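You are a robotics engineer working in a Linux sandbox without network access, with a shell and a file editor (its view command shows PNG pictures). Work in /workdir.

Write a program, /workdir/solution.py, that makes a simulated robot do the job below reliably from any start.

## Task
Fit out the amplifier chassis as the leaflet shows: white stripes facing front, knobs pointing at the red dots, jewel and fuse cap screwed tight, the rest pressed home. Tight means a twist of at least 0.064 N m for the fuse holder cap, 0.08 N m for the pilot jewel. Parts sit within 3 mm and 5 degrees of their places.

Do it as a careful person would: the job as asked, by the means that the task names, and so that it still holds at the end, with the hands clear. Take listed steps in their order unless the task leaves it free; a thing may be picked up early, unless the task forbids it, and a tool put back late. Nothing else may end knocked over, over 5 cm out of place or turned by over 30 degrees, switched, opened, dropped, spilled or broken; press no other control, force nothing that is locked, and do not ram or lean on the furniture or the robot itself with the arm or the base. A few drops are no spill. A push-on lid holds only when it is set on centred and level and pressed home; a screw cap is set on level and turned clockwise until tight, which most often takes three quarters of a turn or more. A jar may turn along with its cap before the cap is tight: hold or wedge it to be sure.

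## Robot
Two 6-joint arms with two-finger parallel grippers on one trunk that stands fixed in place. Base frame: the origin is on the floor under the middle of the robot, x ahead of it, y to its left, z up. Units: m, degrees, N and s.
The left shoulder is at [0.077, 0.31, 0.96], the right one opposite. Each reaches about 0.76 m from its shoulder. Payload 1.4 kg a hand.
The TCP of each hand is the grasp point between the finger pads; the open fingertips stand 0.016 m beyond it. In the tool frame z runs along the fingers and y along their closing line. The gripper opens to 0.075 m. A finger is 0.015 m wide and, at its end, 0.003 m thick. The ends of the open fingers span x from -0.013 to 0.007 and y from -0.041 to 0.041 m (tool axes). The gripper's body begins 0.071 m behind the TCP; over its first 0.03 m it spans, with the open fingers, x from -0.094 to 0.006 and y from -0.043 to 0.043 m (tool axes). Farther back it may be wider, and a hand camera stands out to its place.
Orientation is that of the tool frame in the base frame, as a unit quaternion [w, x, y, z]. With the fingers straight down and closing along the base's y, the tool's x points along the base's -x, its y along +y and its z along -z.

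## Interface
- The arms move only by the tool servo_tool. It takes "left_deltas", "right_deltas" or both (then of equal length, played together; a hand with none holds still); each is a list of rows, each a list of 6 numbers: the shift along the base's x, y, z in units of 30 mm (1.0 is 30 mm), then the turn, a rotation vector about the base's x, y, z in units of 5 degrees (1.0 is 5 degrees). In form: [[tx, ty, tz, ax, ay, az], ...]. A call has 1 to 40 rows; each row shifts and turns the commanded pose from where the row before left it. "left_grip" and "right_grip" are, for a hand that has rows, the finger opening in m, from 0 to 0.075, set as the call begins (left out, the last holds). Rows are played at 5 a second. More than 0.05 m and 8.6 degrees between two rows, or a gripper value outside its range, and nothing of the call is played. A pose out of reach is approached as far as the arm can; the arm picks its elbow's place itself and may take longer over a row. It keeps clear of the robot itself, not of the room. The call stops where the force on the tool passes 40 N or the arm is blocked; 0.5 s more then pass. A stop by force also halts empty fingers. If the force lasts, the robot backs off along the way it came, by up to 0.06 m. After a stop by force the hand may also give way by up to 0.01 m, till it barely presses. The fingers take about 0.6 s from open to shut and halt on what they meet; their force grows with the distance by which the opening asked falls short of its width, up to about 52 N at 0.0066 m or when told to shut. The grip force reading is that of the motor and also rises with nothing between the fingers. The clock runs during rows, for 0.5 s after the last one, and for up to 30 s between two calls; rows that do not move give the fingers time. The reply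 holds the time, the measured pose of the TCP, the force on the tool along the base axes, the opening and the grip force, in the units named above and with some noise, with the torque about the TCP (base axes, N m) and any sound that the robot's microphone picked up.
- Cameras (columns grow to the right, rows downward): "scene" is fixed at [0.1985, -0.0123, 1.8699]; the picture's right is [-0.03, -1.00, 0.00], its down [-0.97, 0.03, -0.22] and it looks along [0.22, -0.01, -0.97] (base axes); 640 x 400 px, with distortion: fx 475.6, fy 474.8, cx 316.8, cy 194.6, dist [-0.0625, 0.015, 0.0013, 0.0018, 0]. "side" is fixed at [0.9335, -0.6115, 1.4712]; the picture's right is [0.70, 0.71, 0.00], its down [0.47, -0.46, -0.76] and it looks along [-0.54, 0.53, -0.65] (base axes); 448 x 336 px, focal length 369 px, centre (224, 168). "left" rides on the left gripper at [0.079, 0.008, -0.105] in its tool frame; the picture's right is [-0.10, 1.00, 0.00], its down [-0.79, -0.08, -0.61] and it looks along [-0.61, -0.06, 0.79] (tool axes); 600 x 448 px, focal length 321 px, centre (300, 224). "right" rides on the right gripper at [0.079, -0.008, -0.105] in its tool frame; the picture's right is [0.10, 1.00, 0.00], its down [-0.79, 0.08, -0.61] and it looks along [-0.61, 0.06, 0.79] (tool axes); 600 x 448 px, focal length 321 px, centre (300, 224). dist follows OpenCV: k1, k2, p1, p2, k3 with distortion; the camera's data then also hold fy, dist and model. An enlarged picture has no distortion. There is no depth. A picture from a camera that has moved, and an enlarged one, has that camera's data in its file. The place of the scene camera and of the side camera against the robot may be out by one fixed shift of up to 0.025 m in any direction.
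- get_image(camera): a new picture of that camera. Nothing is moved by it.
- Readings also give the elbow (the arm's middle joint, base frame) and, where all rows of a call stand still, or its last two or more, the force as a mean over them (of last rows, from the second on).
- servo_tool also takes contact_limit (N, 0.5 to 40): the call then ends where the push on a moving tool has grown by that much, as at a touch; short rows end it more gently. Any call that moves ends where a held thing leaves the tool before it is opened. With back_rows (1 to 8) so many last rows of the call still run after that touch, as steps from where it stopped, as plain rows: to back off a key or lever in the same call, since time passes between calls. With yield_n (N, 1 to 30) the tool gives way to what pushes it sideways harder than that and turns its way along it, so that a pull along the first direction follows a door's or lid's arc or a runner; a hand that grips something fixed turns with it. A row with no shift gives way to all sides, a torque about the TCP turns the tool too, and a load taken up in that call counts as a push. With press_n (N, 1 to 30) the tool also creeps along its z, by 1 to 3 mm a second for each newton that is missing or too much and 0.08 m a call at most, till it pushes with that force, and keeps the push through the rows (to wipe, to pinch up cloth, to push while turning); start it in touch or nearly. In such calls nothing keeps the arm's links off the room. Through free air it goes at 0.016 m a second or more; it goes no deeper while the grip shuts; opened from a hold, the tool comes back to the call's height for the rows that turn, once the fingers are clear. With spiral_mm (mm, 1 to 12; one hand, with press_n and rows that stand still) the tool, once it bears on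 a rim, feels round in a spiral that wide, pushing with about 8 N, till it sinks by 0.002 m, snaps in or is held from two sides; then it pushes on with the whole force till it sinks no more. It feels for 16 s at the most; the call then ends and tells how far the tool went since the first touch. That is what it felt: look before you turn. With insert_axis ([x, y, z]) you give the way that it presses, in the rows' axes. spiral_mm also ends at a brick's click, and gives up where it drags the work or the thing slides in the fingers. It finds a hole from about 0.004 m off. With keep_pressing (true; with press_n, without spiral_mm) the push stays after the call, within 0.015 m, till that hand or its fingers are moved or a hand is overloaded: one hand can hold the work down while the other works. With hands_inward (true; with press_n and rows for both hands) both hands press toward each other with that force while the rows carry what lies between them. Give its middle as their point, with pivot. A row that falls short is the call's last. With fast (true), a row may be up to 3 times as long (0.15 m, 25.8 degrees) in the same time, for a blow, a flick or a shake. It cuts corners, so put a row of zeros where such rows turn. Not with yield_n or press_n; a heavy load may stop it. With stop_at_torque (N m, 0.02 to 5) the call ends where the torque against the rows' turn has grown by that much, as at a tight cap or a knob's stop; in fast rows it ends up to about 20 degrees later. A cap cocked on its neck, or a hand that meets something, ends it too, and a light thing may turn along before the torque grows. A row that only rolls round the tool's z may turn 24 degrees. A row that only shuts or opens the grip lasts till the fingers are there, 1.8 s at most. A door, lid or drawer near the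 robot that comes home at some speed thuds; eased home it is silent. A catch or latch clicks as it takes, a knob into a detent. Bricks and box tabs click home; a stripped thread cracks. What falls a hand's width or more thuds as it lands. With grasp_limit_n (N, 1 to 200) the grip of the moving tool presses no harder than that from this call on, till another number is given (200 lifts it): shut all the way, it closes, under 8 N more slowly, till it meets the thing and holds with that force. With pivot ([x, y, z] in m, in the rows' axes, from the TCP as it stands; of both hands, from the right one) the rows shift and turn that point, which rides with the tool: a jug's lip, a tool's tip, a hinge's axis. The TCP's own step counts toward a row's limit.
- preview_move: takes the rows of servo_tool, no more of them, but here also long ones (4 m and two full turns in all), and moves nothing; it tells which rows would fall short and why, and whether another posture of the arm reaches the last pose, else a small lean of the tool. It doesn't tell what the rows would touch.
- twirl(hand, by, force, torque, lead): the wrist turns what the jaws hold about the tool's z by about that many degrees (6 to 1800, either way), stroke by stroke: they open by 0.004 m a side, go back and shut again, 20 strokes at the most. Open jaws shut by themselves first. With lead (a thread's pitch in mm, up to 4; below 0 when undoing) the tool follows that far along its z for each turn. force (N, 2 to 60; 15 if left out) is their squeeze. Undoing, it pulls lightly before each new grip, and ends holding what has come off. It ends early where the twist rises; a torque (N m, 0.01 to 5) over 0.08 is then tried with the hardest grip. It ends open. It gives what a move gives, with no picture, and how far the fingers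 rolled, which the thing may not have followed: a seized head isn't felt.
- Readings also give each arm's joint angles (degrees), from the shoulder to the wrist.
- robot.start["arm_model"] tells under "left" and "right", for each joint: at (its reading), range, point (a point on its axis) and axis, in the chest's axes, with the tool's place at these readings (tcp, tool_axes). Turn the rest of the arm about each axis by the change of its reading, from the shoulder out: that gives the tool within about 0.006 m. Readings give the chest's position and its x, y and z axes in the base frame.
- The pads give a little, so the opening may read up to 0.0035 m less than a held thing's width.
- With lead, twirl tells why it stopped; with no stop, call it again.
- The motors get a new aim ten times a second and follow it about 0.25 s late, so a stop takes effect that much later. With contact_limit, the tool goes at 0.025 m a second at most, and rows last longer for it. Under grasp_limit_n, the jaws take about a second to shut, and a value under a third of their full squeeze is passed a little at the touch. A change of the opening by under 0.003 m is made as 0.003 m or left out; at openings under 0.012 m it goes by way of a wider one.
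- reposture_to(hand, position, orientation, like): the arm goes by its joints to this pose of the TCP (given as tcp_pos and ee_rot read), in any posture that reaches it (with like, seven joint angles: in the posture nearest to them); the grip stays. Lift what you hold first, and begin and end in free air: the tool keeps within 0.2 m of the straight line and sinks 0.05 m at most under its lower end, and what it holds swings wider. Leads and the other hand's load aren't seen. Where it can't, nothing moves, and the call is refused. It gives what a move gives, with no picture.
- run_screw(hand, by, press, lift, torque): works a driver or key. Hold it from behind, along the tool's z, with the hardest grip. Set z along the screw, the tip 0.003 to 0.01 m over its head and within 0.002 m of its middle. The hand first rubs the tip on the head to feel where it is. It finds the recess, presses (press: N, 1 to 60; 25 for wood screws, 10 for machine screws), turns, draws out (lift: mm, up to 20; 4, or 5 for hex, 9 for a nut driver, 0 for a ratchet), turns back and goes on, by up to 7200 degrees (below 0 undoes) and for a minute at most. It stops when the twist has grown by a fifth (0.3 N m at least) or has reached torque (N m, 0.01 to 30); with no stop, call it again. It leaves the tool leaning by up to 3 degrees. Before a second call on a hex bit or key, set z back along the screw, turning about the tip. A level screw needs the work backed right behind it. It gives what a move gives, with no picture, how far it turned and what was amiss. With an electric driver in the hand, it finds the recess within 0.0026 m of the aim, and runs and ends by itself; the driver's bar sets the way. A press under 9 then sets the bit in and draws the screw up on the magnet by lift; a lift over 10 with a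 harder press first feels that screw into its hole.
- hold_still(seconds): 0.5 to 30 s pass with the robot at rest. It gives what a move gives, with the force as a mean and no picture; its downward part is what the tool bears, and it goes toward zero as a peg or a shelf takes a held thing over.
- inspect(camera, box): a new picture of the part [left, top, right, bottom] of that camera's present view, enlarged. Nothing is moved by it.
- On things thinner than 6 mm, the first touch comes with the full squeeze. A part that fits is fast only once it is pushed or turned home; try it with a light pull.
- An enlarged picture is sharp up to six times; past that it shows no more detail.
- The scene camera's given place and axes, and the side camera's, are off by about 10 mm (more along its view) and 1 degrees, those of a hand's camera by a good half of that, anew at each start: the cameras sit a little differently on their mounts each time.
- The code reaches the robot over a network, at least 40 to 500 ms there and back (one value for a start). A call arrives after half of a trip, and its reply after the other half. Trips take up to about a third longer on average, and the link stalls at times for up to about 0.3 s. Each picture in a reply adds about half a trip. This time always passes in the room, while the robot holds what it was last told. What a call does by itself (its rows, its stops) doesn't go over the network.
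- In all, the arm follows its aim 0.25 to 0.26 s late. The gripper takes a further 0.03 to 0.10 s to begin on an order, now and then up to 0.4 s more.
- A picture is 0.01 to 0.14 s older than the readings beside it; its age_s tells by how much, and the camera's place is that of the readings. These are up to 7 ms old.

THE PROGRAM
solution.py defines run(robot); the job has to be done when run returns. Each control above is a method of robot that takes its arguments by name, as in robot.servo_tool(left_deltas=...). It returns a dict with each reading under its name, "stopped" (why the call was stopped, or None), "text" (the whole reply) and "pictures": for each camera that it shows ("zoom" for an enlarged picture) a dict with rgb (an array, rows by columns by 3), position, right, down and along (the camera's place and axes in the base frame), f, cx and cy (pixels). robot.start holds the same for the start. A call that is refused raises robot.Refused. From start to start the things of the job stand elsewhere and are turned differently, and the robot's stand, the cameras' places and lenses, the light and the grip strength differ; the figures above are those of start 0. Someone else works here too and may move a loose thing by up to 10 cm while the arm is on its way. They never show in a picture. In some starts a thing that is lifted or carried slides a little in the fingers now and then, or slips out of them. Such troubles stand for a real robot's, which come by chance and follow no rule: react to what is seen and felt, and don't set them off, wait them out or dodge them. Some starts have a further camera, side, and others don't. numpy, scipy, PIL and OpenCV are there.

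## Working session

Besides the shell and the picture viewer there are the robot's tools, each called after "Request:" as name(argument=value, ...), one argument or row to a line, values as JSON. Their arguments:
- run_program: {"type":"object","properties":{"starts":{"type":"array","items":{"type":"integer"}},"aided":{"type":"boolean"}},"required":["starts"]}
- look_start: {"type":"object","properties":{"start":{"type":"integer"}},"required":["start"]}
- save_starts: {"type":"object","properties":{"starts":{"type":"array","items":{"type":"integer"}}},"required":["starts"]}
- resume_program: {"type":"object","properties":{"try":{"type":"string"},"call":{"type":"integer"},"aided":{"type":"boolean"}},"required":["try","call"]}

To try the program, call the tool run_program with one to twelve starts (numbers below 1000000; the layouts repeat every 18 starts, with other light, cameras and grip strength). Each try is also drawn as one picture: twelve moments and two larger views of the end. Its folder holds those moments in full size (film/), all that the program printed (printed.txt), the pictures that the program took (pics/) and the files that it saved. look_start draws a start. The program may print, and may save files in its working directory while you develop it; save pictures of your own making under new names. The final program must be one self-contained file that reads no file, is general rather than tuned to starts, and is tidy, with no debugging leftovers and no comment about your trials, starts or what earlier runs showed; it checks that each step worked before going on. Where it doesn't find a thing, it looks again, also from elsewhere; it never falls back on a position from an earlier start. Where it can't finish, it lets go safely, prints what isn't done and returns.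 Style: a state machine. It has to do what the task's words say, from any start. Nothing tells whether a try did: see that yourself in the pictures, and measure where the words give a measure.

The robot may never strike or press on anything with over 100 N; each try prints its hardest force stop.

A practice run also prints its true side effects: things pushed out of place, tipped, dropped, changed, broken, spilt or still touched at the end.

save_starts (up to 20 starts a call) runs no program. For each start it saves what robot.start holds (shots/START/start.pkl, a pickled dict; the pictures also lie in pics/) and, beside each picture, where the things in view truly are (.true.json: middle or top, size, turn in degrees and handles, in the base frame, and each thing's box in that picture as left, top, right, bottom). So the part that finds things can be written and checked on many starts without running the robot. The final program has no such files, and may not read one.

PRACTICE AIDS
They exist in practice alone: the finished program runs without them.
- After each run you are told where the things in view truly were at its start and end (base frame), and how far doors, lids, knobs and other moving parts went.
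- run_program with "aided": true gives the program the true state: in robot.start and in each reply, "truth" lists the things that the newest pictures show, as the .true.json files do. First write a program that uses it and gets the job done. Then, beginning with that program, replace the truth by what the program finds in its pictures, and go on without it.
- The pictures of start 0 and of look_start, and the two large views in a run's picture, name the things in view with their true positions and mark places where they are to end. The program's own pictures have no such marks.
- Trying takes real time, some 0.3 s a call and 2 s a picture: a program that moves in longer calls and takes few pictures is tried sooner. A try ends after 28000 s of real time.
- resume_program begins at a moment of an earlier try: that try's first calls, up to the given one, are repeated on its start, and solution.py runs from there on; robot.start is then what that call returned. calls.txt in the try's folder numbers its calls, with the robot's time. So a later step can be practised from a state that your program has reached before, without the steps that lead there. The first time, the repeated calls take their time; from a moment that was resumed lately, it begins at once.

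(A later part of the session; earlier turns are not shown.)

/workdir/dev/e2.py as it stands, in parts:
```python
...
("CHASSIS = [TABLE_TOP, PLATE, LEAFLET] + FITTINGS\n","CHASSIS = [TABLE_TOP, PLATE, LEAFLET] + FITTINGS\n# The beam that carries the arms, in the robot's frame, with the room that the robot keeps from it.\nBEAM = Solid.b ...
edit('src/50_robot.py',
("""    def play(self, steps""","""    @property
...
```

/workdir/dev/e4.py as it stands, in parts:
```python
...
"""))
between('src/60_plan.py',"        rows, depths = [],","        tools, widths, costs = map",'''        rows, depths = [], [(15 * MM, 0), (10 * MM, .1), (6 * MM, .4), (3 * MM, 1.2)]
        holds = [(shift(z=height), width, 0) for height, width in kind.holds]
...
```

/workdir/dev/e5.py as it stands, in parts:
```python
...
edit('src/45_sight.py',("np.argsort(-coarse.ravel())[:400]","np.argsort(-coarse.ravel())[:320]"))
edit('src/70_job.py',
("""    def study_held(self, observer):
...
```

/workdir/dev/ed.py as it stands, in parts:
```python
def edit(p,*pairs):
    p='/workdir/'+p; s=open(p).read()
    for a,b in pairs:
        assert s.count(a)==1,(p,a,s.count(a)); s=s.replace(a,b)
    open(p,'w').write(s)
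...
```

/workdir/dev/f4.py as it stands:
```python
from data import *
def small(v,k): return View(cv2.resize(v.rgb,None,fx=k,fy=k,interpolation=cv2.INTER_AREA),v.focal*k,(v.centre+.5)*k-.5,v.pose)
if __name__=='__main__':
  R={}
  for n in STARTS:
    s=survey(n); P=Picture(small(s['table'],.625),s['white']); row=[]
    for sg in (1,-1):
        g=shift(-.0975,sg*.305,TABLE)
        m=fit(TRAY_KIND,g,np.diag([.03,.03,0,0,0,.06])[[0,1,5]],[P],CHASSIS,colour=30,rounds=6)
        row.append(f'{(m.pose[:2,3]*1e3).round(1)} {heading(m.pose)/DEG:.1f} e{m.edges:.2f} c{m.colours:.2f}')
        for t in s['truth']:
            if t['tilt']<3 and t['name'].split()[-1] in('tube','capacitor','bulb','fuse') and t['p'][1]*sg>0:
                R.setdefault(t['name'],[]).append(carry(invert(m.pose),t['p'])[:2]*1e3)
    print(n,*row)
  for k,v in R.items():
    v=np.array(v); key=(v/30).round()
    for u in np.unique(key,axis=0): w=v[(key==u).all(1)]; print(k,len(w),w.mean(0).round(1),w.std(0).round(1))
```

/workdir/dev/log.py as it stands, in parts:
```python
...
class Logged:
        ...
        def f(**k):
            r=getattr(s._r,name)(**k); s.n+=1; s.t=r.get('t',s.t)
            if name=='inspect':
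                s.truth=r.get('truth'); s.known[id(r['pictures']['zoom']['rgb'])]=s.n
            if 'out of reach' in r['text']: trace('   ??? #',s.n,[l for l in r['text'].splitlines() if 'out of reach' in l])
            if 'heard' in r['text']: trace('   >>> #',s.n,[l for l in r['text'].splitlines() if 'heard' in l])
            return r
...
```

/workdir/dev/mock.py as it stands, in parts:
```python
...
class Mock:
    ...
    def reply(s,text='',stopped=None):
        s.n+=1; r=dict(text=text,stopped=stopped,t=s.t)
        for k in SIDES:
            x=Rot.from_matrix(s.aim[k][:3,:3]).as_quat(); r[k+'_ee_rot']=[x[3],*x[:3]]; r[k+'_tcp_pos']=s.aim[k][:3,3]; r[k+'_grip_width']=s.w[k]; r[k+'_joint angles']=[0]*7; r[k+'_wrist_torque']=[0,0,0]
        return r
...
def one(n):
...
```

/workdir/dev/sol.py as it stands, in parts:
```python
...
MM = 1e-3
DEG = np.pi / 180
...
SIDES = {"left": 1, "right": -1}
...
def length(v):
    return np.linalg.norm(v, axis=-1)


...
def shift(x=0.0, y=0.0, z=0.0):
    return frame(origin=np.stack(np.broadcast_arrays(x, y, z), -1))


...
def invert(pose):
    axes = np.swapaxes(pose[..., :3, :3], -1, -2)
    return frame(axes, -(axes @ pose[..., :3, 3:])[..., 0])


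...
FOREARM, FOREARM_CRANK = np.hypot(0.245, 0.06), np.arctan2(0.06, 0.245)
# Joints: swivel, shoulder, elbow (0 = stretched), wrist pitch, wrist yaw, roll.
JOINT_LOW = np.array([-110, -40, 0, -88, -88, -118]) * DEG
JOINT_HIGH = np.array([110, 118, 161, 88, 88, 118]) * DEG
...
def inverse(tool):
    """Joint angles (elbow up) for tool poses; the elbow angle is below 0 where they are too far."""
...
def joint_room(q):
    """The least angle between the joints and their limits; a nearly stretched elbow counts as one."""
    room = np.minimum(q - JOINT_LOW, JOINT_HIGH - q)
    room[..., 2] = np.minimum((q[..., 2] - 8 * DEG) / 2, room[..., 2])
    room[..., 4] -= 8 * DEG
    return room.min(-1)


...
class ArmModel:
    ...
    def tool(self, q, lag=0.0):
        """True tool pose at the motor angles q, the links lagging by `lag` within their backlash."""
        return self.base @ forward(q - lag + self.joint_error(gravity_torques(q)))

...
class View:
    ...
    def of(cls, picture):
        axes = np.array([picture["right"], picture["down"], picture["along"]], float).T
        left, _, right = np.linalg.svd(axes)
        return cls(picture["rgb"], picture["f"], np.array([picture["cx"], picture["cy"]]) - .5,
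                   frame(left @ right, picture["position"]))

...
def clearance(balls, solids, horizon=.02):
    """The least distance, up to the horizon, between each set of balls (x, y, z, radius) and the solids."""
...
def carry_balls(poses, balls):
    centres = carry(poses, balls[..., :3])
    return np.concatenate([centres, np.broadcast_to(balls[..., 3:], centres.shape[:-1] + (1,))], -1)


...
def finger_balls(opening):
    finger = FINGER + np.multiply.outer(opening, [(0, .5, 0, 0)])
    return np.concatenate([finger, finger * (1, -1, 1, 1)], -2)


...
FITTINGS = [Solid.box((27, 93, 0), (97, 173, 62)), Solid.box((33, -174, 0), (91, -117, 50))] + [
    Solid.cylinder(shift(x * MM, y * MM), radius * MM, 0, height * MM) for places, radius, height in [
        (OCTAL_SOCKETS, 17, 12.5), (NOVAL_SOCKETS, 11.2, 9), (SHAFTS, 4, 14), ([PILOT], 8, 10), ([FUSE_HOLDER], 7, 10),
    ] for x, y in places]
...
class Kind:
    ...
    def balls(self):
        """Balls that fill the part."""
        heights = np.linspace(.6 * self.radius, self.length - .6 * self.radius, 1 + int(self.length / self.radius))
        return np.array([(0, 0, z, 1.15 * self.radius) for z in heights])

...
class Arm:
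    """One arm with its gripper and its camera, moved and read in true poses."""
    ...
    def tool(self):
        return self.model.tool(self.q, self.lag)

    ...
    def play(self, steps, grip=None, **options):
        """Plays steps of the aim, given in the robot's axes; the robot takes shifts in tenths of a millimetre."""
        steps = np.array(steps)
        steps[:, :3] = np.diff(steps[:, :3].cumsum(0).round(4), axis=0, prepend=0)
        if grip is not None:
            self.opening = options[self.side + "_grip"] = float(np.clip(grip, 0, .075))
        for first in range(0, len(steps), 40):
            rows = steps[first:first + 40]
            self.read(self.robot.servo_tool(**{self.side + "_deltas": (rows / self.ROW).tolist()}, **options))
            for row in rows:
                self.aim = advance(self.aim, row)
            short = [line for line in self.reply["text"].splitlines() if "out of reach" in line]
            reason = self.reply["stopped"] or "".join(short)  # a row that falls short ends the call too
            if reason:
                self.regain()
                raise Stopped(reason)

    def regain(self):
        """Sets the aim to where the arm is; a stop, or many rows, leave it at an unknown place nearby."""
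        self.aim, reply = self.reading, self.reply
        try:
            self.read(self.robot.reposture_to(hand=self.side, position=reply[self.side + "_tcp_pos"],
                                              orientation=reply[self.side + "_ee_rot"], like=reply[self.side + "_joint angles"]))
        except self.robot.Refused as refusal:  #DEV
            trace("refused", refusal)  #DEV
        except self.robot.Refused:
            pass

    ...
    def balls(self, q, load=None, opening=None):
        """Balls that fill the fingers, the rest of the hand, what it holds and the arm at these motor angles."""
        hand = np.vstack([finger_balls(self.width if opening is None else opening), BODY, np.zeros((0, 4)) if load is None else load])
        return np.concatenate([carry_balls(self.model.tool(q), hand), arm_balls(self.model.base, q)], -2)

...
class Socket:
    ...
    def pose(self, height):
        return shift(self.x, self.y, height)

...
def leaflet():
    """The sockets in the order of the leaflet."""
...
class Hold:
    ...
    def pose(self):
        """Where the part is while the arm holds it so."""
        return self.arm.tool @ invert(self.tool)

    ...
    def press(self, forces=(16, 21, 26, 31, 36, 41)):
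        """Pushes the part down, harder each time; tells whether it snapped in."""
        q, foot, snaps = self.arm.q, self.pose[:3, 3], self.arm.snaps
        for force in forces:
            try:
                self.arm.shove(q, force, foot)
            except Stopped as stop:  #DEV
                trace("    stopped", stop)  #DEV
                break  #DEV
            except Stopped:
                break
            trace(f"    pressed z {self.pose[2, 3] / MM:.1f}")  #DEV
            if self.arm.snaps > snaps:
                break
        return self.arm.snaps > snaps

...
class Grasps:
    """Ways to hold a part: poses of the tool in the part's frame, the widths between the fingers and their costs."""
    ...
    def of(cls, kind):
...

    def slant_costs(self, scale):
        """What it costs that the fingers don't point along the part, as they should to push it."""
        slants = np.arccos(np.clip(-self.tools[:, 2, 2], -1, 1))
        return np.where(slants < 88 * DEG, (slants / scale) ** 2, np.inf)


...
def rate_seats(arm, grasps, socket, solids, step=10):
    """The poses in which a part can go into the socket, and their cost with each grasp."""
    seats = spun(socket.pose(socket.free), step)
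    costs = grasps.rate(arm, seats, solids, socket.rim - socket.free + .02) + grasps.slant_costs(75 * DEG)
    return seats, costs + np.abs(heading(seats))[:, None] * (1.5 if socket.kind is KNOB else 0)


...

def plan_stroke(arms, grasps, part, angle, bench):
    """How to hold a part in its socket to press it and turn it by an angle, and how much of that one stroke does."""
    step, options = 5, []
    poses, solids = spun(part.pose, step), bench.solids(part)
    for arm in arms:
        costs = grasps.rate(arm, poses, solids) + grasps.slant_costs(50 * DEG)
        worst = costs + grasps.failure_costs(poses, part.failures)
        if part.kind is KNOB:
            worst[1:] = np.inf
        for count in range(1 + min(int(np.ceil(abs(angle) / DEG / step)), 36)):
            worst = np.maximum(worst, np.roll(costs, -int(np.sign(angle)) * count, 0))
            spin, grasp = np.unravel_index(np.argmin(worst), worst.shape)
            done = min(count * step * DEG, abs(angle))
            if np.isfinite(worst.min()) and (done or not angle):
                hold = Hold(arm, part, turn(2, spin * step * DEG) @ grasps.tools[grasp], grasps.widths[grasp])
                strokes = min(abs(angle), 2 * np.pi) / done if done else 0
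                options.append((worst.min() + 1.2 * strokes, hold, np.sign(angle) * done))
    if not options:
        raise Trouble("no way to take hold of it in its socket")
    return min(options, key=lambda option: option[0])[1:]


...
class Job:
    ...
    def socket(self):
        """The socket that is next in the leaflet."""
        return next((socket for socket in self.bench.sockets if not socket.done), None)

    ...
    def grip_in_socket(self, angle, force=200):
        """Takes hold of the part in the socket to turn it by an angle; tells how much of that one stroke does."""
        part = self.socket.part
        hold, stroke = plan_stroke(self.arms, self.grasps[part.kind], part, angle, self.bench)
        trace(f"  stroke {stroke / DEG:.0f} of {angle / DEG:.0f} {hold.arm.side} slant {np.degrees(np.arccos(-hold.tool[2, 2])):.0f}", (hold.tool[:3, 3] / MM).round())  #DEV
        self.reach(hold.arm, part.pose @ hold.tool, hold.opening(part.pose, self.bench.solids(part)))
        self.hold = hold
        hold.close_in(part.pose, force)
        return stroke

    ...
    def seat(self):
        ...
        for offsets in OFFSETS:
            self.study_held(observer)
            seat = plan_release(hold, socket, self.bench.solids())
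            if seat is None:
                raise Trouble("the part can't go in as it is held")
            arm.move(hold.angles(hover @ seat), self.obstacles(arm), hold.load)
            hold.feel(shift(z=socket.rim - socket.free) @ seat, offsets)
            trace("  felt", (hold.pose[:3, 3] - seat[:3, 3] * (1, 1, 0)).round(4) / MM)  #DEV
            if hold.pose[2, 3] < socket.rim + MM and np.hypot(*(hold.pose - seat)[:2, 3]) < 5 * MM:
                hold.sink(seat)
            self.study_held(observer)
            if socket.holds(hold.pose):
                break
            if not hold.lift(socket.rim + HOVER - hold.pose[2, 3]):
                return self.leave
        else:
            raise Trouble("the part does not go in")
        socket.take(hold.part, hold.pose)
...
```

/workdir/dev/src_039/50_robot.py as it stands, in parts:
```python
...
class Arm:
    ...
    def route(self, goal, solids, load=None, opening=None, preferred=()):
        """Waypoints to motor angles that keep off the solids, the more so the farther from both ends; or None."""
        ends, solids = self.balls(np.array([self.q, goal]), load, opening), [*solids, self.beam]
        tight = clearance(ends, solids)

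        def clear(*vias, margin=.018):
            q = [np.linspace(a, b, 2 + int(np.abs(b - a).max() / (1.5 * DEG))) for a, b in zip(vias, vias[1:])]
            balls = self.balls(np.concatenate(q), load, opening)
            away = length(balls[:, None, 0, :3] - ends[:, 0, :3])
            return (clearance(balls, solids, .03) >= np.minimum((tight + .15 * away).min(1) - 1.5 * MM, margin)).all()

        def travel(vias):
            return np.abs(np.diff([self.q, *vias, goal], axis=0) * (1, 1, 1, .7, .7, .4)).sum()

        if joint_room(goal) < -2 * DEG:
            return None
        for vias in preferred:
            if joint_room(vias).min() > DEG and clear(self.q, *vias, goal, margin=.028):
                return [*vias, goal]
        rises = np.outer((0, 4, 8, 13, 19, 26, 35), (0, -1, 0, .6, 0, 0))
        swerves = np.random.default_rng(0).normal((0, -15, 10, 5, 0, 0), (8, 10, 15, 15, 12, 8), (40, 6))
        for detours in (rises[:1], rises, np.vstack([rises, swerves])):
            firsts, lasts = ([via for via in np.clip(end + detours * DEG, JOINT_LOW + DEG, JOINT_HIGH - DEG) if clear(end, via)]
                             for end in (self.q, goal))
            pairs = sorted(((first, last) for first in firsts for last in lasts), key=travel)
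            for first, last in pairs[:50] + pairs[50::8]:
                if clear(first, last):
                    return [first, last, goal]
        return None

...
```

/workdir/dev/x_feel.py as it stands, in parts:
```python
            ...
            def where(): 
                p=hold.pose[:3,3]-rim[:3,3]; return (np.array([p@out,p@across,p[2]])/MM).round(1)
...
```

```bash
cd /workdir/runs && for d in 038_* 039_*; do echo "$d: $(awk '/^== /{k=($0 ~ /pilot bulb/)} k && (/^plan/ || /^!!/ || /pressed z/ || /stroke/)' $d/trace.txt | sed -e 's/plan pilot bulb \[[^]]*\]//' -e 's/roll.*total//' -e 's/    pressed z/p/' -e 's/!! Trouble/!!/' | tr '\n' ';' | tr -s ' ' | cut -c1-330)"; done
```

```text
038_start124:  right slant 42 tool [-7. 0. 27.] 1.59 direct;p 0.7;
038_start125:  right slant 28 tool [-5. 0. 29.] 1.33 direct;p 3.1;p 0.7;
038_start126:  right slant 42 tool [-7. 0. 27.] 1.56 direct;p 1.9;p 2.6;p 2.3;p 0.0;
038_start127:  right slant 35 tool [-6. 0. 28.] 1.45 direct;p 2.6;p 4.4;p 1.8;
038_start128:  right slant 28 tool [-5. 0. 29.] 1.28 direct;p 4.5;p 1.5;
038_start129: 
038_start130:  right slant 42 tool [-7. 0. 27.] 1.56 direct;p 0.7;p -0.2;
038_start131:  right slant 42 tool [-7. 0. 27.] 1.55 direct;p 2.5;p 1.3;p 1.1;
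038_start132:  left slant 49 tool [-8. 0. 27.] 1.71 direct;p 2.0;p 1.6;p 0.8;
038_start133:  right slant 42 tool [-7. 0. 27.] 1.57 direct;p 1.2;
038_start134:  right slant 42 tool [-7. 0. 27.] 1.64 direct;p 1.6;p 0.9;
038_start135:  right slant 35 tool [-6. 0. 28.] 1.43 direct;p 2.8;p 1.2;
039_start136:  right slant 42 tool [-7. 0. 27.] 1.59 direct;p 1.8;p 1.5;p 0.5;
039_start137:  right slant 28 tool [-5. 0. 29.] 1.29 direct;p 1.3;p 3.9;p 0.9;p 0.6; left slant 28 tool [-3. 0. 25.] 1.04 direct;p 9.2;p 2.4;p 1.3;
039_start138:  right slant 28 tool [-5. 0. 29.] 1.29 direct;p 1.3;p 1.2;p 0.9;
039_start139:  right slant 42 tool [-7. 0. 27.] 1.55 direct;p 2.2;p 1.9;p 0.9;
039_start140:  right slant 42 tool [-7. 0. 27.] 1.57 direct;p 0.4;p 0.8;p 1.4;p 1.1;
039_start141:  right slant 42 tool [-7. 0. 27.] 1.58 direct;!! the part can't go in as it is held #658 ; left slant 7 tool [-1. 0. 26.] 0.71 direct;p 4.7;p 2.3;p 2.0;p 2.5;p 2.2; stroke 0 of 0 left slant 14 [-2. 2. 30.];!! the fingers missed the part #724 ; stroke 0 of 0 left slant 28 [ 0. 5. 29.];!! the fingers missed the part #744 ; stroke 
039_start142:  right slant 42 tool [-7. 0. 27.] 1.59 direct;!! the part can't go in as it is held #686 ; left slant 7 tool [-1. 0. 26.] 0.72 direct;!! the part can't go in as it is held #723 ; left slant 0 tool [-0. 0. 26.] 0.67 direct;p 5.3;p 3.4;
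039_start143:  right slant 28 tool [-5. 0. 29.] 1.34 direct;p 1.8;
039_start144:  right slant 42 tool [-7. 0. 27.] 1.57 direct;p 2.0;p 0.4;
039_start145:  right slant 35 tool [-6. 0. 28.] 1.47 direct;p 3.1;p 1.9;
039_start146:  right slant 28 tool [-5. 0. 29.] 1.29 direct;p 2.1;p 1.6;
039_start147:  left slant 35 tool [-6. 0. 28.] 1.47 direct;p 2.4;p 0.7;
```

```bash
cd /workdir/dev && cat > /tmp/e1.py <<'EOF'
from ed import *
edit('src/10_kin.py',
 ("JOINT_LOW = np.array([-110, -40, 0, -88, -88, -118]) * DEG","JOINT_LOW = np.array([-110, -40, 14, -88, -88, -118]) * DEG"),
 ("""a nearly stretched elbow counts as one.\"\"\"
    room = np.minimum(q - JOINT_LOW, JOINT_HIGH - q)
    room[..., 2] = np.minimum((q[..., 2] - 8 * DEG) / 2, room[..., 2])""",
  """near the stretch, the elbow's angle counts half.\"\"\"
    room = np.minimum(q - JOINT_LOW, JOINT_HIGH - q)
    room[..., 2] = np.minimum((q[..., 2] - 11 * DEG) / 2, room[..., 2])"""))
edit('src/50_robot.py',
 ("""            short = [line for line in self.reply["text"].splitlines() if "out of reach" in line]
            reason = self.reply["stopped"] or "".join(short)  # a row that falls short ends the call too
""","""            short = [line for line in self.reply["text"].splitlines() if "out of reach" in line]
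            reason = self.reply["stopped"] or "".join(short)  # a row that falls short ends the call too
            if not reason and self.reply[self.side + "_joint angles"][3] * DEG < FOREARM_CRANK:
                reason = "the elbow has gone past the stretch"
"""),
 ("""        \"\"\"Sets the aim to where the arm is; a stop, or many rows, leave it at an unknown place nearby.\"\"\"
        self.aim, reply = self.reading, self.reply
""","""        \"\"\"Sets the aim to where the arm is, elbow up; a stop, or many rows, leave it at an unknown place nearby.\"\"\"
        self.aim, reply = self.reading, self.reply
        posture = list(reply[self.side + "_joint angles"])
        posture[3] = max(posture[3], 45)
"""),
 ("""orientation=reply[self.side + "_ee_rot"], like=reply[self.side + "_joint angles"]))""","""orientation=reply[self.side + "_ee_rot"], like=posture))"""))
edit('src/60_plan.py',
 ("""    def slant_costs(self, scale):
        \"\"\"What it costs that the fingers don't point along the part, as they should to push it.\"\"\"
        slants = np.arccos(np.clip(-self.tools[:, 2, 2], -1, 1))
        return np.where(slants < 88 * DEG, (slants / scale) ** 2, np.inf)
""","""    def push_costs(self, socket, scale):
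        \"\"\"What it costs that the fingers don't point along the part, as they should to push it, or come near the socket.\"\"\"
        slants = np.arccos(np.clip(-self.tools[:, 2, 2], -1, 1))
        fingers = carry_balls(socket.pose(socket.free - MM) @ self.tools, finger_balls(self.widths - 2 * MM))
        room = clearance(fingers, [solid for solid in FITTINGS if length((solid.pose - socket.pose(0))[:2, 3]) < MM])
        return np.where(slants < 88 * DEG, (slants / scale) ** 2 + 2 * np.exp(-room / (1.5 * MM)), np.inf)
"""),
 ("grasps.slant_costs(75 * DEG)","grasps.push_costs(socket, 75 * DEG)"),
 ("""def plan_stroke(arms, grasps, part, angle, bench):
    \"\"\"How to hold a part in its socket to press it and turn it by an angle, and how much of that one stroke does.\"\"\"
    step, options = 5, []
""","""def plan_stroke(arms, grasps, socket, angle, bench):
    \"\"\"How to hold the part in a socket to press it and turn it by an angle, and how much of that one stroke does.\"\"\"
    part, step, options = socket.part, 5, []
"""),
 ("grasps.slant_costs(50 * DEG)","grasps.push_costs(socket, 50 * DEG)"))
edit('src/70_job.py',
 ("plan_stroke(self.arms, self.grasps[part.kind], part, angle, self.bench)","plan_stroke(self.arms, self.grasps[part.kind], self.socket, angle, self.bench)"),
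 ("""            if hold.pose[2, 3] < socket.rim + MM and np.hypot(*(hold.pose - seat)[:2, 3]) < 5 * MM:
""","""            drop = socket.rim - hold.pose[2, 3]
            if drop > -MM and np.hypot(*(hold.pose - seat)[:2, 3]) < 5 * MM + np.clip(drop / 2, 0, 3 * MM):
"""))
edit('dev/mock.py',("r[k+'_joint angles']=[0]*7","r[k+'_joint angles']=[0,0,0,np.degrees(inverse(invert(shift(.06,.3*SIDES[k],.96))@s.aim[k])[2])+13.8,0,0,0]"))
EOF
python3 /tmp/e1.py 2>&1 || PYTHONPATH=. python3 /tmp/e1.py; cd .. && python3 dev/build.py log.py && cd dev && cat > /tmp/t1.py <<'EOF'
from sol import *
import sol
for s in leaflet():
    g=Grasps.of(s.kind); c=g.push_costs(s,1e9); f=np.isfinite(c)
    print(s.kind.name, f.sum(), 'share with rim cost >.3: %.2f'%(c[f]>.3).mean(), 'min', c[f].min().round(2))
s=leaflet()[9]; g=Grasps.of(s.kind); c=g.push_costs(s,1e9)
for t,cc,c0 in zip(g.tools,c,g.costs):
    sl=np.degrees(np.arccos(-t[2,2]))
    if c0<.5 and round(sl) in (0,7,28,42) and t[2,3]>23: print(round(sl),(t[:3,3]*1000).round(),'roll',np.sign(t[1,1]),round(c0,2),round(cc,2))
EOF
PYTHONPATH=. python3 /tmp/t1.py | head -60; sed -n 80,120p mock.py
```

```text
Traceback (most recent call last):
  File "/tmp/e1.py", line 1, in <module>
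    from ed import *
ModuleNotFoundError: No module named 'ed'
2628 lines
    for l in log:
        if l.startswith('=='): cur=l
        if VERB: out.append(l)
        elif l.startswith('!!'): out.append(f'   {cur} {l}')
    return out[:4000 if VERB else 3]+[f'{n} done {sum(s.done for s in B.sockets)} t={R.t:.0f} calls {R.n} cpu {time.process_time()-t0:.0f} '+' '.join(f'{k}:{v:.0f}' for k,v in T.items())]
VERB='-v' in sys.argv
if __name__=='__main__':
    for o in Pool(2).map(one,[int(a) for a in sys.argv[1:] if a!='-v'] or STARTS,1): print('\n'.join(o))Traceback (most recent call last):
  File "/tmp/t1.py", line 1, in <module>
    from sol import *
  File "/workdir/dev/sol.py", line 13, in <module>
    import cv2
ModuleNotFoundError: No module named 'cv2'
```

```bash
cd /workdir/dev && echo "PP=$PYTHONPATH"; grep -c push_costs ../src/60_plan.py; cp /tmp/t1.py t1.py; python3 t1.py | head -60
```

```text
3
rectifier tube 317 share with rim cost >.3: 0.08 min 0.0
power tube 342 share with rim cost >.3: 0.09 min 0.0
power tube 342 share with rim cost >.3: 0.09 min 0.0
preamp tube 288 share with rim cost >.3: 0.16 min 0.0
preamp tube 288 share with rim cost >.3: 0.16 min 0.0
preamp tube 288 share with rim cost >.3: 0.16 min 0.0
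tube shield 382 share with rim cost >.3: 0.24 min 0.0
tube shield 382 share with rim cost >.3: 0.24 min 0.0
tube shield 382 share with rim cost >.3: 0.24 min 0.0
pilot bulb 288 share with rim cost >.3: 0.82 min 0.01
mains fuse 576 share with rim cost >.3: 0.56 min 0.0
can capacitor 288 share with rim cost >.3: 0.00 min 0.0
pilot jewel 236 share with rim cost >.3: 0.31 min 0.0
fuse holder cap 192 share with rim cost >.3: 0.69 min 0.01
pointer knob 766 share with rim cost >.3: 0.22 min 0.0
pointer knob 766 share with rim cost >.3: 0.22 min 0.0
pointer knob 766 share with rim cost >.3: 0.22 min 0.0
```

```bash
cd /workdir/dev && cat > e1.py <<'EOF'
from ed import *
edit('src/60_plan.py',
 ("""        fingers = carry_balls(socket.pose(socket.free - MM) @ self.tools, finger_balls(self.widths - 2 * MM))
        room = clearance(fingers, [solid for solid in FITTINGS if length((solid.pose - socket.pose(0))[:2, 3]) < MM])
        return np.where(slants < 88 * DEG, (slants / scale) ** 2 + 2 * np.exp(-room / (1.5 * MM)), np.inf)
""","""        fitting = min(FITTINGS, key=lambda solid: length((solid.pose - socket.pose(0))[:2, 3]))
        fingers = carry_balls(socket.pose(socket.free - MM) @ self.tools, finger_balls(self.widths))
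        over_rim = 2 * np.exp(-clearance(fingers, [fitting]) / (1.5 * MM)) * (self.widths < 2 * fitting.radius)
        return np.where(slants < 88 * DEG, (slants / scale) ** 2 + over_rim, np.inf)
"""),
 ("as they should to push it, or come near the socket.","as they should to push it, or come near the rim."))
EOF
python3 e1.py; cd .. && python3 dev/build.py log.py && cd dev && sed -i 's/t\[2,3\]>23/t[2,3]>.023/' t1.py && python3 t1.py | uniq | head -60
```

```text
2629 lines
rectifier tube 317 share with rim cost >.3: 0.08 min 0.0
power tube 342 share with rim cost >.3: 0.09 min 0.0
preamp tube 288 share with rim cost >.3: 0.14 min 0.0
tube shield 382 share with rim cost >.3: 0.00 min 0.0
pilot bulb 288 share with rim cost >.3: 0.81 min 0.01
mains fuse 576 share with rim cost >.3: 0.56 min 0.0
can capacitor 288 share with rim cost >.3: 0.00 min 0.0
pilot jewel 236 share with rim cost >.3: 0.00 min 0.0
fuse holder cap 192 share with rim cost >.3: 0.00 min 0.0
pointer knob 766 share with rim cost >.3: 0.00 min 0.0
0 [-0.  0. 24.] roll 1.0 0.1 5.44
0 [-0.  0. 26.] roll 1.0 0.1 1.03
7 [-1.  0. 23.] roll 1.0 0.1 5.65
7 [-1.  0. 26.] roll 1.0 0.1 1.41
28 [-3.  0. 25.] roll 1.0 0.1 2.96
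42 [-4.  0. 24.] roll 1.0 0.1 2.79
0 [-0.  0. 24.] roll -1.0 0.1 5.44
0 [-0.  0. 26.] roll -1.0 0.1 1.03
7 [-1.  0. 23.] roll -1.0 0.1 5.86
7 [-1.  0. 26.] roll -1.0 0.1 1.31
28 [-3.  0. 25.] roll -1.0 0.1 1.58
42 [-4.  0. 24.] roll -1.0 0.1 1.33
0 [-0.  0. 25.] roll 1.0 0.4 2.0
0 [-0.  0. 28.] roll 1.0 0.4 0.38
0 [-0.  0. 30.] roll 1.0 0.4 0.07
7 [-1.  0. 25.] roll 1.0 0.4 2.29
7 [-1.  0. 27.] roll 1.0 0.4 0.53
7 [-1.  0. 30.] roll 1.0 0.4 0.1
28 [-5.  0. 24.] roll 1.0 0.4 5.49
28 [-5.  0. 26.] roll 1.0 0.4 1.49
28 [-5.  0. 29.] roll 1.0 0.4 0.28
42 [-7.  0. 25.] roll 1.0 0.4 2.03
42 [-7.  0. 27.] roll 1.0 0.4 0.38
0 [-0.  0. 25.] roll -1.0 0.4 2.0
0 [-0.  0. 28.] roll -1.0 0.4 0.38
0 [-0.  0. 30.] roll -1.0 0.4 0.07
7 [-1.  0. 25.] roll -1.0 0.4 2.6
7 [-1.  0. 27.] roll -1.0 0.4 0.49
7 [-1.  0. 30.] roll -1.0 0.4 0.09
28 [-5.  0. 24.] roll -1.0 0.4 4.21
28 [-5.  0. 26.] roll -1.0 0.4 0.8
28 [-5.  0. 29.] roll -1.0 0.4 0.15
42 [-7.  0. 25.] roll -1.0 0.4 0.84
42 [-7.  0. 27.] roll -1.0 0.4 0.17
```

```bash
cd /workdir/dev && export OMP_NUM_THREADS=1 OPENBLAS_NUM_THREADS=1 && timeout 570 python3 mock.py 2>&1 | cut -c1-220 | tail -40
```

```text
0 done 17 t=1862 calls 993 cpu 46 calibrate:76 survey:129 choose:5 pick:263 put_down:51 seat:733 inspect:52 fasten:317 tick_off:0 screw:226
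19 done 17 t=1840 calls 982 cpu 44 calibrate:75 survey:132 choose:5 pick:263 put_down:48 seat:732 inspect:52 fasten:291 tick_off:0 screw:232
20 done 17 t=1839 calls 985 cpu 45 calibrate:78 survey:134 choose:7 pick:257 seat:726 inspect:49 fasten:298 tick_off:0 put_down:47 screw:234
21 done 17 t=1889 calls 1005 cpu 52 calibrate:72 survey:155 choose:4 pick:299 put_down:70 seat:730 inspect:52 fasten:250 tick_off:0 drag:20 screw:226
22 done 17 t=1825 calls 967 cpu 45 calibrate:76 survey:131 choose:4 pick:254 seat:729 inspect:54 fasten:305 tick_off:0 put_down:36 screw:225
23 done 17 t=1829 calls 967 cpu 46 calibrate:76 survey:144 choose:7 pick:264 seat:725 inspect:57 fasten:276 tick_off:0 put_down:46 screw:225
24 done 17 t=1836 calls 968 cpu 45 calibrate:82 survey:144 choose:2 pick:284 put_down:62 seat:730 inspect:47 fasten:254 tick_off:0 screw:221
25 done 17 t=1829 calls 963 cpu 45 calibrate:76 survey:136 choose:3 pick:265 put_down:51 seat:728 inspect:54 fasten:282 tick_off:0 screw:225
26 done 17 t=1808 calls 956 cpu 44 calibrate:76 survey:143 choose:5 pick:264 seat:729 inspect:48 fasten:263 tick_off:0 put_down:44 screw:225
27 done 17 t=1857 calls 996 cpu 43 calibrate:75 survey:132 choose:4 pick:261 put_down:56 seat:729 inspect:55 fasten:306 tick_off:0 screw:229
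28 done 17 t=1988 calls 1057 cpu 59 calibrate:76 survey:168 choose:4 pick:325 put_down:99 seat:724 inspect:58 fasten:280 tick_off:0 drag:19 screw:225
29 done 17 t=1844 calls 982 cpu 45 calibrate:78 survey:142 choose:5 pick:274 seat:736 inspect:43 fasten:262 tick_off:0 put_down:60 screw:235
30 done 17 t=1803 calls 965 cpu 41 calibrate:78 survey:117 choose:6 pick:231 seat:732 inspect:49 fasten:321 tick_off:0 put_down:26 screw:234
31 done 17 t=1815 calls 951 cpu 44 calibrate:76 survey:139 choose:5 pick:266 put_down:48 seat:729 inspect:47 fasten:270 tick_off:0 screw:225
   == put_down rectifier tube #49 t=88 !! Trouble no clear way for the arm #49 
32 done 17 t=1879 calls 995 cpu 46 calibrate:76 survey:157 choose:4 pick:296 put_down:73 recover:1 seat:715 inspect:55 fasten:265 tick_off:0 screw:226
33 done 17 t=1777 calls 935 cpu 38 calibrate:76 survey:136 choose:2 pick:255 put_down:37 seat:725 inspect:51 fasten:263 tick_off:0 screw:223
34 done 17 t=1834 calls 967 cpu 42 calibrate:76 survey:139 choose:6 pick:265 put_down:46 seat:729 inspect:57 fasten:281 tick_off:0 screw:225
35 done 17 t=1869 calls 1005 cpu 44 calibrate:78 survey:141 choose:6 pick:277 put_down:60 seat:727 inspect:49 fasten:289 tick_off:0 screw:233
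```

```bash
cd /workdir/dev && export OMP_NUM_THREADS=1 OPENBLAS_NUM_THREADS=1 && python3 mock.py 32 -v 2>&1 | grep -v "cal \|approach" | sed -n 1,24p | cut -c1-220; python3 mock.py 32 -v 2>&1 | grep "^plan" | cut -c1-200
```

```text
== calibrate rectifier tube #0 t=0
== survey rectifier tube #40 t=76
== choose rectifier tube #40 t=76
plan rectifier tube [-191.  431.  -39.] left slant 35 tool [-1.  0. 71.] roll -0.00 start 0.09 total 3.01 via [-175.  -50.  -40.] [-0.9 -0.5  0. ]
== pick rectifier tube #41 t=76
  grip 35.8 of 36.8 off [ 0. -0.  0. -0.  0.  0.]
== put_down rectifier tube #49 t=88
!! Trouble no clear way for the arm #49 
== recover rectifier tube #49 t=88
== put_down rectifier tube #50 t=89
== survey rectifier tube #58 t=103
== choose rectifier tube #60 t=109
plan rectifier tube [-175. -150.  -40.] right slant 63 tool [-5.  0. 73.] roll -0.00 start 0.22 total 1.23 direct
== pick rectifier tube #61 t=109
  grip 35.8 of 36.8 off [ 0.  -0.1  0.  -0.   0.  -0. ]
== seat rectifier tube #69 t=124
  vantage 60 0.36
  bearings left 10 [0. 0. 0. 0. 0. 0.]
    rubbed [0. 0.] [-0.3 -0.3 -0.6]
    rubbed [-0.3  1.1] [-0.5 -0.5 -0.6]
    rubbed [-1.3 -0.8] [-1.  -1.6 -0.6]
  felt [-1.  -1.6 11.9]
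    sink 1.5 N [-0.6 -1.3  6.3]
    sink 1.5 N [-0.4 -1.2  2.7]
plan rectifier tube [-191.  431.  -39.] left slant 35 tool [-1.  0. 71.] roll -0.00 start 0.09 total 3.01 via [-175.  -50.  -40.] [-0.9 -0.5  0. ]
plan rectifier tube [-175. -150.  -40.] right slant 63 tool [-5.  0. 73.] roll -0.00 start 0.22 total 1.23 direct
plan power tube [-101.  247.   -9.] left slant 49 tool [-1.  0. 67.] roll 0.00 start 0.06 total 0.62 direct
plan power tube [ 63. 256. -42.] left slant 80 tool [-10.   0.  68.] roll 0.34 start 1.21 total 4.56 via [-210.  -50.  -42.] [-0.9  0.5  0. ]
plan power tube [-210.  -50.  -42.] right slant 56 tool [-5.  0. 51.] roll -0.00 start 0.17 total 0.91 direct
plan preamp tube [-191.  293.  -20.] left slant 35 tool [-1.  0. 39.] roll 0.00 start 0.05 total 0.35 direct
plan preamp tube [-192.  232.  -20.] left slant 35 tool [-1.  0. 39.] roll 0.00 start 0.06 total 0.43 direct
plan preamp tube [-12. 415. -48.] left slant 70 tool [-9.  0. 41.] roll -0.00 start 0.66 total 4.86 via [-210.  -50.  -48.] [-0.9  0.5  0. ]
plan preamp tube [-210.  -50.  -48.] right slant 56 tool [-8.  0. 35.] roll 0.00 start 0.58 total 1.59 direct
plan tube shield [  67. -305.  -44.] right slant 42 tool [-7.  0. 33.] roll -0.00 start 0.71 total 3.65 via [-210. -100.  -27.] [0. 0. 1.]
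plan tube shield [-210. -100.  -27.] left slant 35 tool [-1.  0. 41.] roll 0.00 start 0.06 total 0.42 direct
plan tube shield [  53. -383.  -30.] right slant 130 tool [-5.  0. 22.] roll -0.00 start 0.18 total 3.75 via [-210.    0.  -45.] [0.5 0.9 0. ]
plan tube shield [-210.    0.  -45.] left slant 56 tool [-5.  0. 29.] roll -0.00 start 0.38 total 1.13 direct
plan tube shield [  10. -257.  -28.] right slant 110 tool [-6.  0. 10.] roll -0.00 start 0.31 total 3.86 via [-210.  -50.  -45.] [0.5 0.9 0. ]
plan tube shield [-210.  -50.  -45.] left slant 56 tool [-5.  0. 29.] roll 0.00 start 0.38 total 1.14 direct
plan pilot bulb [-122. -325.  -38.] right slant 42 tool [-7.  0. 27.] roll 0.00 start 0.66 total 1.96 direct
plan mains fuse [-122. -245.  -37.] left slant 49 tool [-5.  0. 33.] roll 0.00 start 0.18 total 1.03 direct
plan can capacitor [-101.  337.  -12.] left slant 21 tool [-0.  0. 37.] roll 0.00 start 0.06 total 0.25 direct
plan pilot jewel [-182. -350.  -26.] right slant 42 tool [-7.  0. 18.] roll 0.00 start 0.67 total 1.50 direct
plan fuse holder cap [-182. -264.  -32.] left slant 42 tool [-4.  0. 18.] roll 0.00 start 0.40 total 0.91 direct
plan pointer knob [ -60. -364.  -33.] right slant 35 tool [-6.  0. 24.] roll 0.00 start 0.46 total 1.21 direct
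plan pointer knob [ -60. -304.  -33.] right slant 28 tool [-5.  0. 25.] roll 0.00 start 0.46 total 1.11 direct
plan pointer knob [ -61. -245.  -33.] right slant 21 tool [-4.  0. 25.] roll 0.00 start 0.46 total 1.05 direct
```

```bash
cd /workdir/dev && export OMP_NUM_THREADS=1 OPENBLAS_NUM_THREADS=1 && cat > t2.py <<'EOF'
from mock import *
import sol
orig=sol.Arm.route
def route(self,goal,solids,load=None,opening=None,preferred=()):
    r=orig(self,goal,solids,load,opening,preferred)
    if r is None:
        print('q',(self.q/DEG).round(),'goal',(goal/DEG).round(),'room',joint_room(goal)/DEG, 'tool',(self.model.tool(goal)[:3,3]/MM).round())
        ends=self.balls(np.array([self.q, goal]), load, opening)
        print('tight',clearance(ends,[*solids,self.beam]), 'beam',clearance(ends,[self.beam]))
        for v in preferred[:8]: print(' pref room',(joint_room(v)/DEG).round(), (clearance(self.balls(v,load),[self.beam])/MM).round())
        pickle.dump((self.q,goal,solids,load,self.model.base,self.width),open('/tmp/rt.pkl','wb'))
        raise SystemExit
    return r
sol.Arm.route=route
one(32)
EOF
python3 t2.py | cut -c1-250
```

```text
q [ 44.  23. 128. -25. -42.  38.] goal [-57.  48.  74.  38.  55. -84.] room 24.969820861283647 tool [-189.  -58.   -4.]
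tight [0.02   0.0161] beam [0.02 0.02]
 pref room [33. 33. 35. 38. 41. 46. 49. 45. 42. 38. 33.] [20. 20. 20. 20. 20. 20. 20. 20. 20. 20. 20.]
 pref room [28. 26. 26. 27. 30. 35. 41. 49. 46. 40. 33.] [ 12. -12. -11.  -4.   7.  15.  18.  18.  20.  20.  20.]
 pref room [38. 41. 45. 49. 48. 45. 43. 40. 37. 34. 32.] [20. 20. 20. 20. 20. 20. 20. 20. 20. 20. 20.]
 pref room [24. 20. 18. 18. 20. 25. 32. 41. 46. 37. 30.] [  7. -41. -33. -21. -11.  -8. -10. -14. -23. -14.   3.]
 pref room [33. 34. 36. 39. 43. 48. 48. 45. 41. 37. 33.] [20. 20. 20. 20. 20. 20. 20. 20. 20. 20. 20.]
 pref room [29. 28. 28. 29. 32. 37. 43. 49. 45. 40. 33.] [ 12. -12.  -7.   9.  20.  20.  20.  20.  20.  20.  20.]
 pref room [38. 42. 46. 50. 47. 45. 42. 39. 36. 34. 32.] [20. 20. 20. 20. 20. 20. 20. 20. 20. 20. 20.]
 pref room [25. 22. 20. 20. 22. 27. 34. 43. 46. 37. 30.] [  7. -38. -19.  -2.   8.  12.  10.   1. -12. -14.   3.]
```

```bash
cd /workdir/dev && export OMP_NUM_THREADS=1 OPENBLAS_NUM_THREADS=1 && cat > t2.py <<'EOF'
from mock import *
import sol
orig=sol.Arm.route
def route(self,goal,solids,load=None,opening=None,preferred=()):
    r=orig(self,goal,solids,load,opening,preferred)
    if r is None:
        S=[*solids,self.beam]
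        def rep(name,q):
            b=self.balls(q,load); 
            c=np.array([clearance(b,[s],.05) for s in S])
            print(name,(c.min(0)/MM).round(),c.argmin(0))
            return c
        for v in preferred[:28:4]: rep('pref',np.vstack([self.q,v,goal]))
        rises = np.outer((0, 4, 8, 13, 19, 26, 35), (0, -1, 0, .6, 0, 0))*DEG
        c=rep('rise0',self.q+rises); c=rep('rise1',goal+rises)
        for i in (2,4,6): rep('mid',np.linspace(self.q+rises[i],goal+rises[i],20))
        for i,s in enumerate(S): print(i,(s.pose[:3,3]/MM).round(),(s.half/MM).round(),round(s.radius/MM))
        raise SystemExit
    return r
sol.Arm.route=route
one(32)
EOF
python3 t2.py | cut -c1-250 | head -90
```

```text
pref [ 32.  19.   8.  -9.  -6. -16.   8.  25.  25.  23.  21.  18.  16.] [ 0 17 28 58 58 56 17  0  1  1  1  1  1]
pref [32. 28.  8.  2.  5. -1. 18. 26. 25. 24. 22. 19. 16.] [ 0 28 28 59 59 56 55  1  1  1  1  1  1]
pref [32. 28.  8. 14. 17. 11. 29. 33. 32. 30. 28. 23. 16.] [ 0 28 28 28 35 35 55  1  1  1  1  1  1]
pref [32. 28. 10. 18. 22. 17. 34. 45. 44. 41. 37. 29. 16.] [ 0 28 28 28 35 35 35  1  1  1  1  1  1]
pref [32. 30. 19. 28. 31. 27. 42. 50. 50. 50. 48. 37. 16.] [ 0 28 28 28 36 36 36  0  0  0  1  1  1]
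pref [32. 32. 30. 41. 43. 42. 50. 50. 50. 50. 50. 45. 16.] [ 0 64 28 28 36 36  0  0  0  0  0  1  1]
pref [32. 34. 43. 50. 50. 50. 50. 50. 50. 50. 50. 50. 16.] [ 0 64 28  0  0  0  0  0  0  0  0  0  1]
rise0 [32. 49. 50. 50. 50. 50. 50.] [ 0 17  0  0  0  0  0]
rise1 [16. 23. 43. 50. 50. 50. 50.] [1 1 1 0 0 0 0]
mid [ 50.  40.  18.  -4. -24. -29.  -6.  -3. -29. -16.  -6. -22. -41. -36. -29. -20.  -9.   5.  22.  43.] [ 0 28 28 28 28 28 28 35 35 35 17  1  1  1  1  1  1  1  1  1]
mid [50. 50. 37. 18.  8.  2.  7.  7. -7. -3. 16. 25. 21. 28. 45. 49. 50. 50. 50. 50.] [ 0  0 28 28 28 28 28 36 36 36 36 16 16 16  1 15  0  0  0  0]
mid [50. 50. 50. 50. 50. 50. 50. 50. 50. 50. 50. 50. 50. 50. 50. 50. 50. 50. 50. 50.] [0 0 0 0 0 0 0 0 0 0 0 0 0 0 0 0 0 0 0 0]
0 [ -13.    0. -129.] [262. 700.  71.] 0
1 [  0.   0. -29.] [100. 180.  29.] 0
2 [228.   0. 122.] [ 50. 215. 200.] 0
3 [ 62. 133.  31.] [35. 40. 31.] 0
4 [  62. -146.   25.] [29. 29. 25.] 0
5 [60. 50.  6.] [0. 0. 6.] 17
6 [ 60. -12.   6.] [0. 0. 6.] 17
7 [ 60. -74.   6.] [0. 0. 6.] 17
8 [-12. 125.   6.] [0. 0. 6.] 17
9 [-2. 20.  4.] [0. 0. 4.] 11
10 [ -2. -43.   4.] [0. 0. 4.] 11
11 [  -2. -106.    4.] [0. 0. 4.] 11
12 [-62. -12.   7.] [0. 0. 7.] 4
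13 [-62. -74.   7.] [0. 0. 7.] 4
14 [ -62. -136.    7.] [0. 0. 7.] 4
15 [-62.  75.   5.] [0. 0. 5.] 8
16 [-68. 150.   5.] [0. 0. 5.] 7
17 [-116.  292.  -50.] [138.  92.   8.] 0
18 [ -96. -305.  -50.] [138.  92.   8.] 0
19 [  70. -374.  -58.] [6. 5. 9.] 0
20 [ 76. 396. -58.] [19.  9.  9.] 0
21 [ 115. -396.  -58.] [18.  9.  9.] 0
22 [115. 396. -58.] [19.  9.  9.] 0
23 [ 156. -397.  -58.] [20.  9.  9.] 0
24 [156. 397. -58.] [18.  9.  9.] 0
25 [ 196. -399.  -58.] [19.  9.  9.] 0
26 [196. 397. -58.] [ 9. 19.  9.] 0
27 [-101.  337.  -47.] [0. 0. 5.] 4
28 [-101.  337.   -7.] [ 0.  0. 35.] 18
29 [ 58. 218. -41.] [0. 0. 6.] 4
30 [ 60. 234. -42.] [ 0.  0. 11.] 16
31 [ 65. 268. -43.] [ 0.  0. 24.] 14
32 [ 69. 296. -43.] [0. 0. 4.] 10
33 [-101.  247.  -48.] [0. 0. 6.] 4
34 [-101.  247.  -31.] [ 0.  0. 11.] 16
35 [-101.  247.    3.] [ 0.  0. 24.] 14
36 [-101.  247.   31.] [0. 0. 4.] 10
37 [  53. -383.  -30.] [ 0.  0. 31.] 14
38 [  10. -257.  -28.] [ 0.  0. 31.] 14
39 [  67. -305.  -44.] [ 0.  0. 31.] 14
40 [-182. -350.  -36.] [0. 0. 6.] 12
41 [-182. -350.  -20.] [ 0.  0. 10.] 10
42 [ -60. -364.  -39.] [0. 0. 3.] 10
43 [ -60. -364.  -30.] [0. 0. 6.] 7
44 [ -58. -364.  -31.] [16.  5.  6.] 0
45 [ -60. -304.  -39.] [0. 0. 3.] 10
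46 [ -60. -304.  -30.] [0. 0. 6.] 7
47 [ -58. -305.  -31.] [16.  5.  6.] 0
48 [ -61. -245.  -39.] [0. 0. 3.] 10
49 [ -61. -245.  -30.] [0. 0. 6.] 7
50 [ -58. -245.  -31.] [16.  5.  6.] 0
51 [ 13. 414. -48.] [0. 0. 4.] 4
52 [-12. 415. -48.] [ 0.  0. 22.] 10
53 [-37. 415. -48.] [0. 0. 3.] 4
54 [-192.  232.  -44.] [0. 0. 4.] 4
55 [-192.  232.  -20.] [ 0.  0. 22.] 10
56 [-192.  232.    6.] [0. 0. 3.] 4
57 [-191.  293.  -44.] [0. 0. 4.] 4
58 [-191.  293.  -20.] [ 0.  0. 22.] 10
59 [-191.  293.    6.] [0. 0. 3.] 4
60 [-182. -264.  -32.] [ 0.  0. 10.] 10
61 [-122. -325.  -46.] [0. 0. 4.] 4
62 [-122. -325.  -34.] [0. 0. 8.] 6
63 [-122. -245.  -37.] [ 0.  0. 16.] 3
64 [-545.  -50.   20.] [140. 430.  57.] 0
```

```bash
cd /workdir/dev && export OMP_NUM_THREADS=1 OPENBLAS_NUM_THREADS=1 && cat > e1.py <<'EOF'
from ed import *
edit('src/50_robot.py',
 ("def clear(*vias, margin=.018):","def clear(margin, *vias):"),
 ("clear(self.q, *vias, goal, margin=.028)","clear(.028, self.q, *vias, goal)"),
 ("""        swerves = np.random.default_rng(0).normal((0, -15, 10, 5, 0, 0), (8, 10, 15, 15, 12, 8), (40, 6))
        for detours in (rises[:1], rises, np.vstack([rises, swerves])):
            firsts, lasts = ([via for via in np.clip(end + detours * DEG, JOINT_LOW + DEG, JOINT_HIGH - DEG) if clear(end, via)]
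                             for end in (self.q, goal))
""","""        swerves = np.vstack([rises, np.random.default_rng(0).normal((0, -15, 10, 5, 0, 0), (8, 10, 15, 15, 12, 8), (40, 6))])
        for detours, margin in [(rises[:1], .018), (rises, .018), (swerves, .018), (swerves, .011)]:
            firsts, lasts = ([via for via in np.clip(end + detours * DEG, JOINT_LOW + DEG, JOINT_HIGH - DEG)
                              if clear(margin, end, via)] for end in (self.q, goal))
"""),
 ("if clear(first, last):","if clear(margin, first, last):"))
EOF
python3 e1.py; cd .. && python3 dev/build.py log.py && cd dev && python3 mock.py 32 21 | cut -c1-200; cd .. && cp -r src dev/src_041 && python3 dev/build.py final && python3 -m pyflakes solution.py 2>&1 | head; awk 'length>135' solution.py | wc -l
```

```text
2629 lines
32 done 17 t=1875 calls 995 cpu 50 calibrate:76 survey:158 choose:4 pick:295 put_down:72 seat:717 inspect:54 fasten:264 tick_off:0 screw:225
21 done 17 t=1889 calls 1005 cpu 52 calibrate:72 survey:155 choose:4 pick:299 put_down:70 seat:730 inspect:52 fasten:250 tick_off:0 drag:20 screw:226
2526 lines
python3.13: No module named pyflakes
4
```

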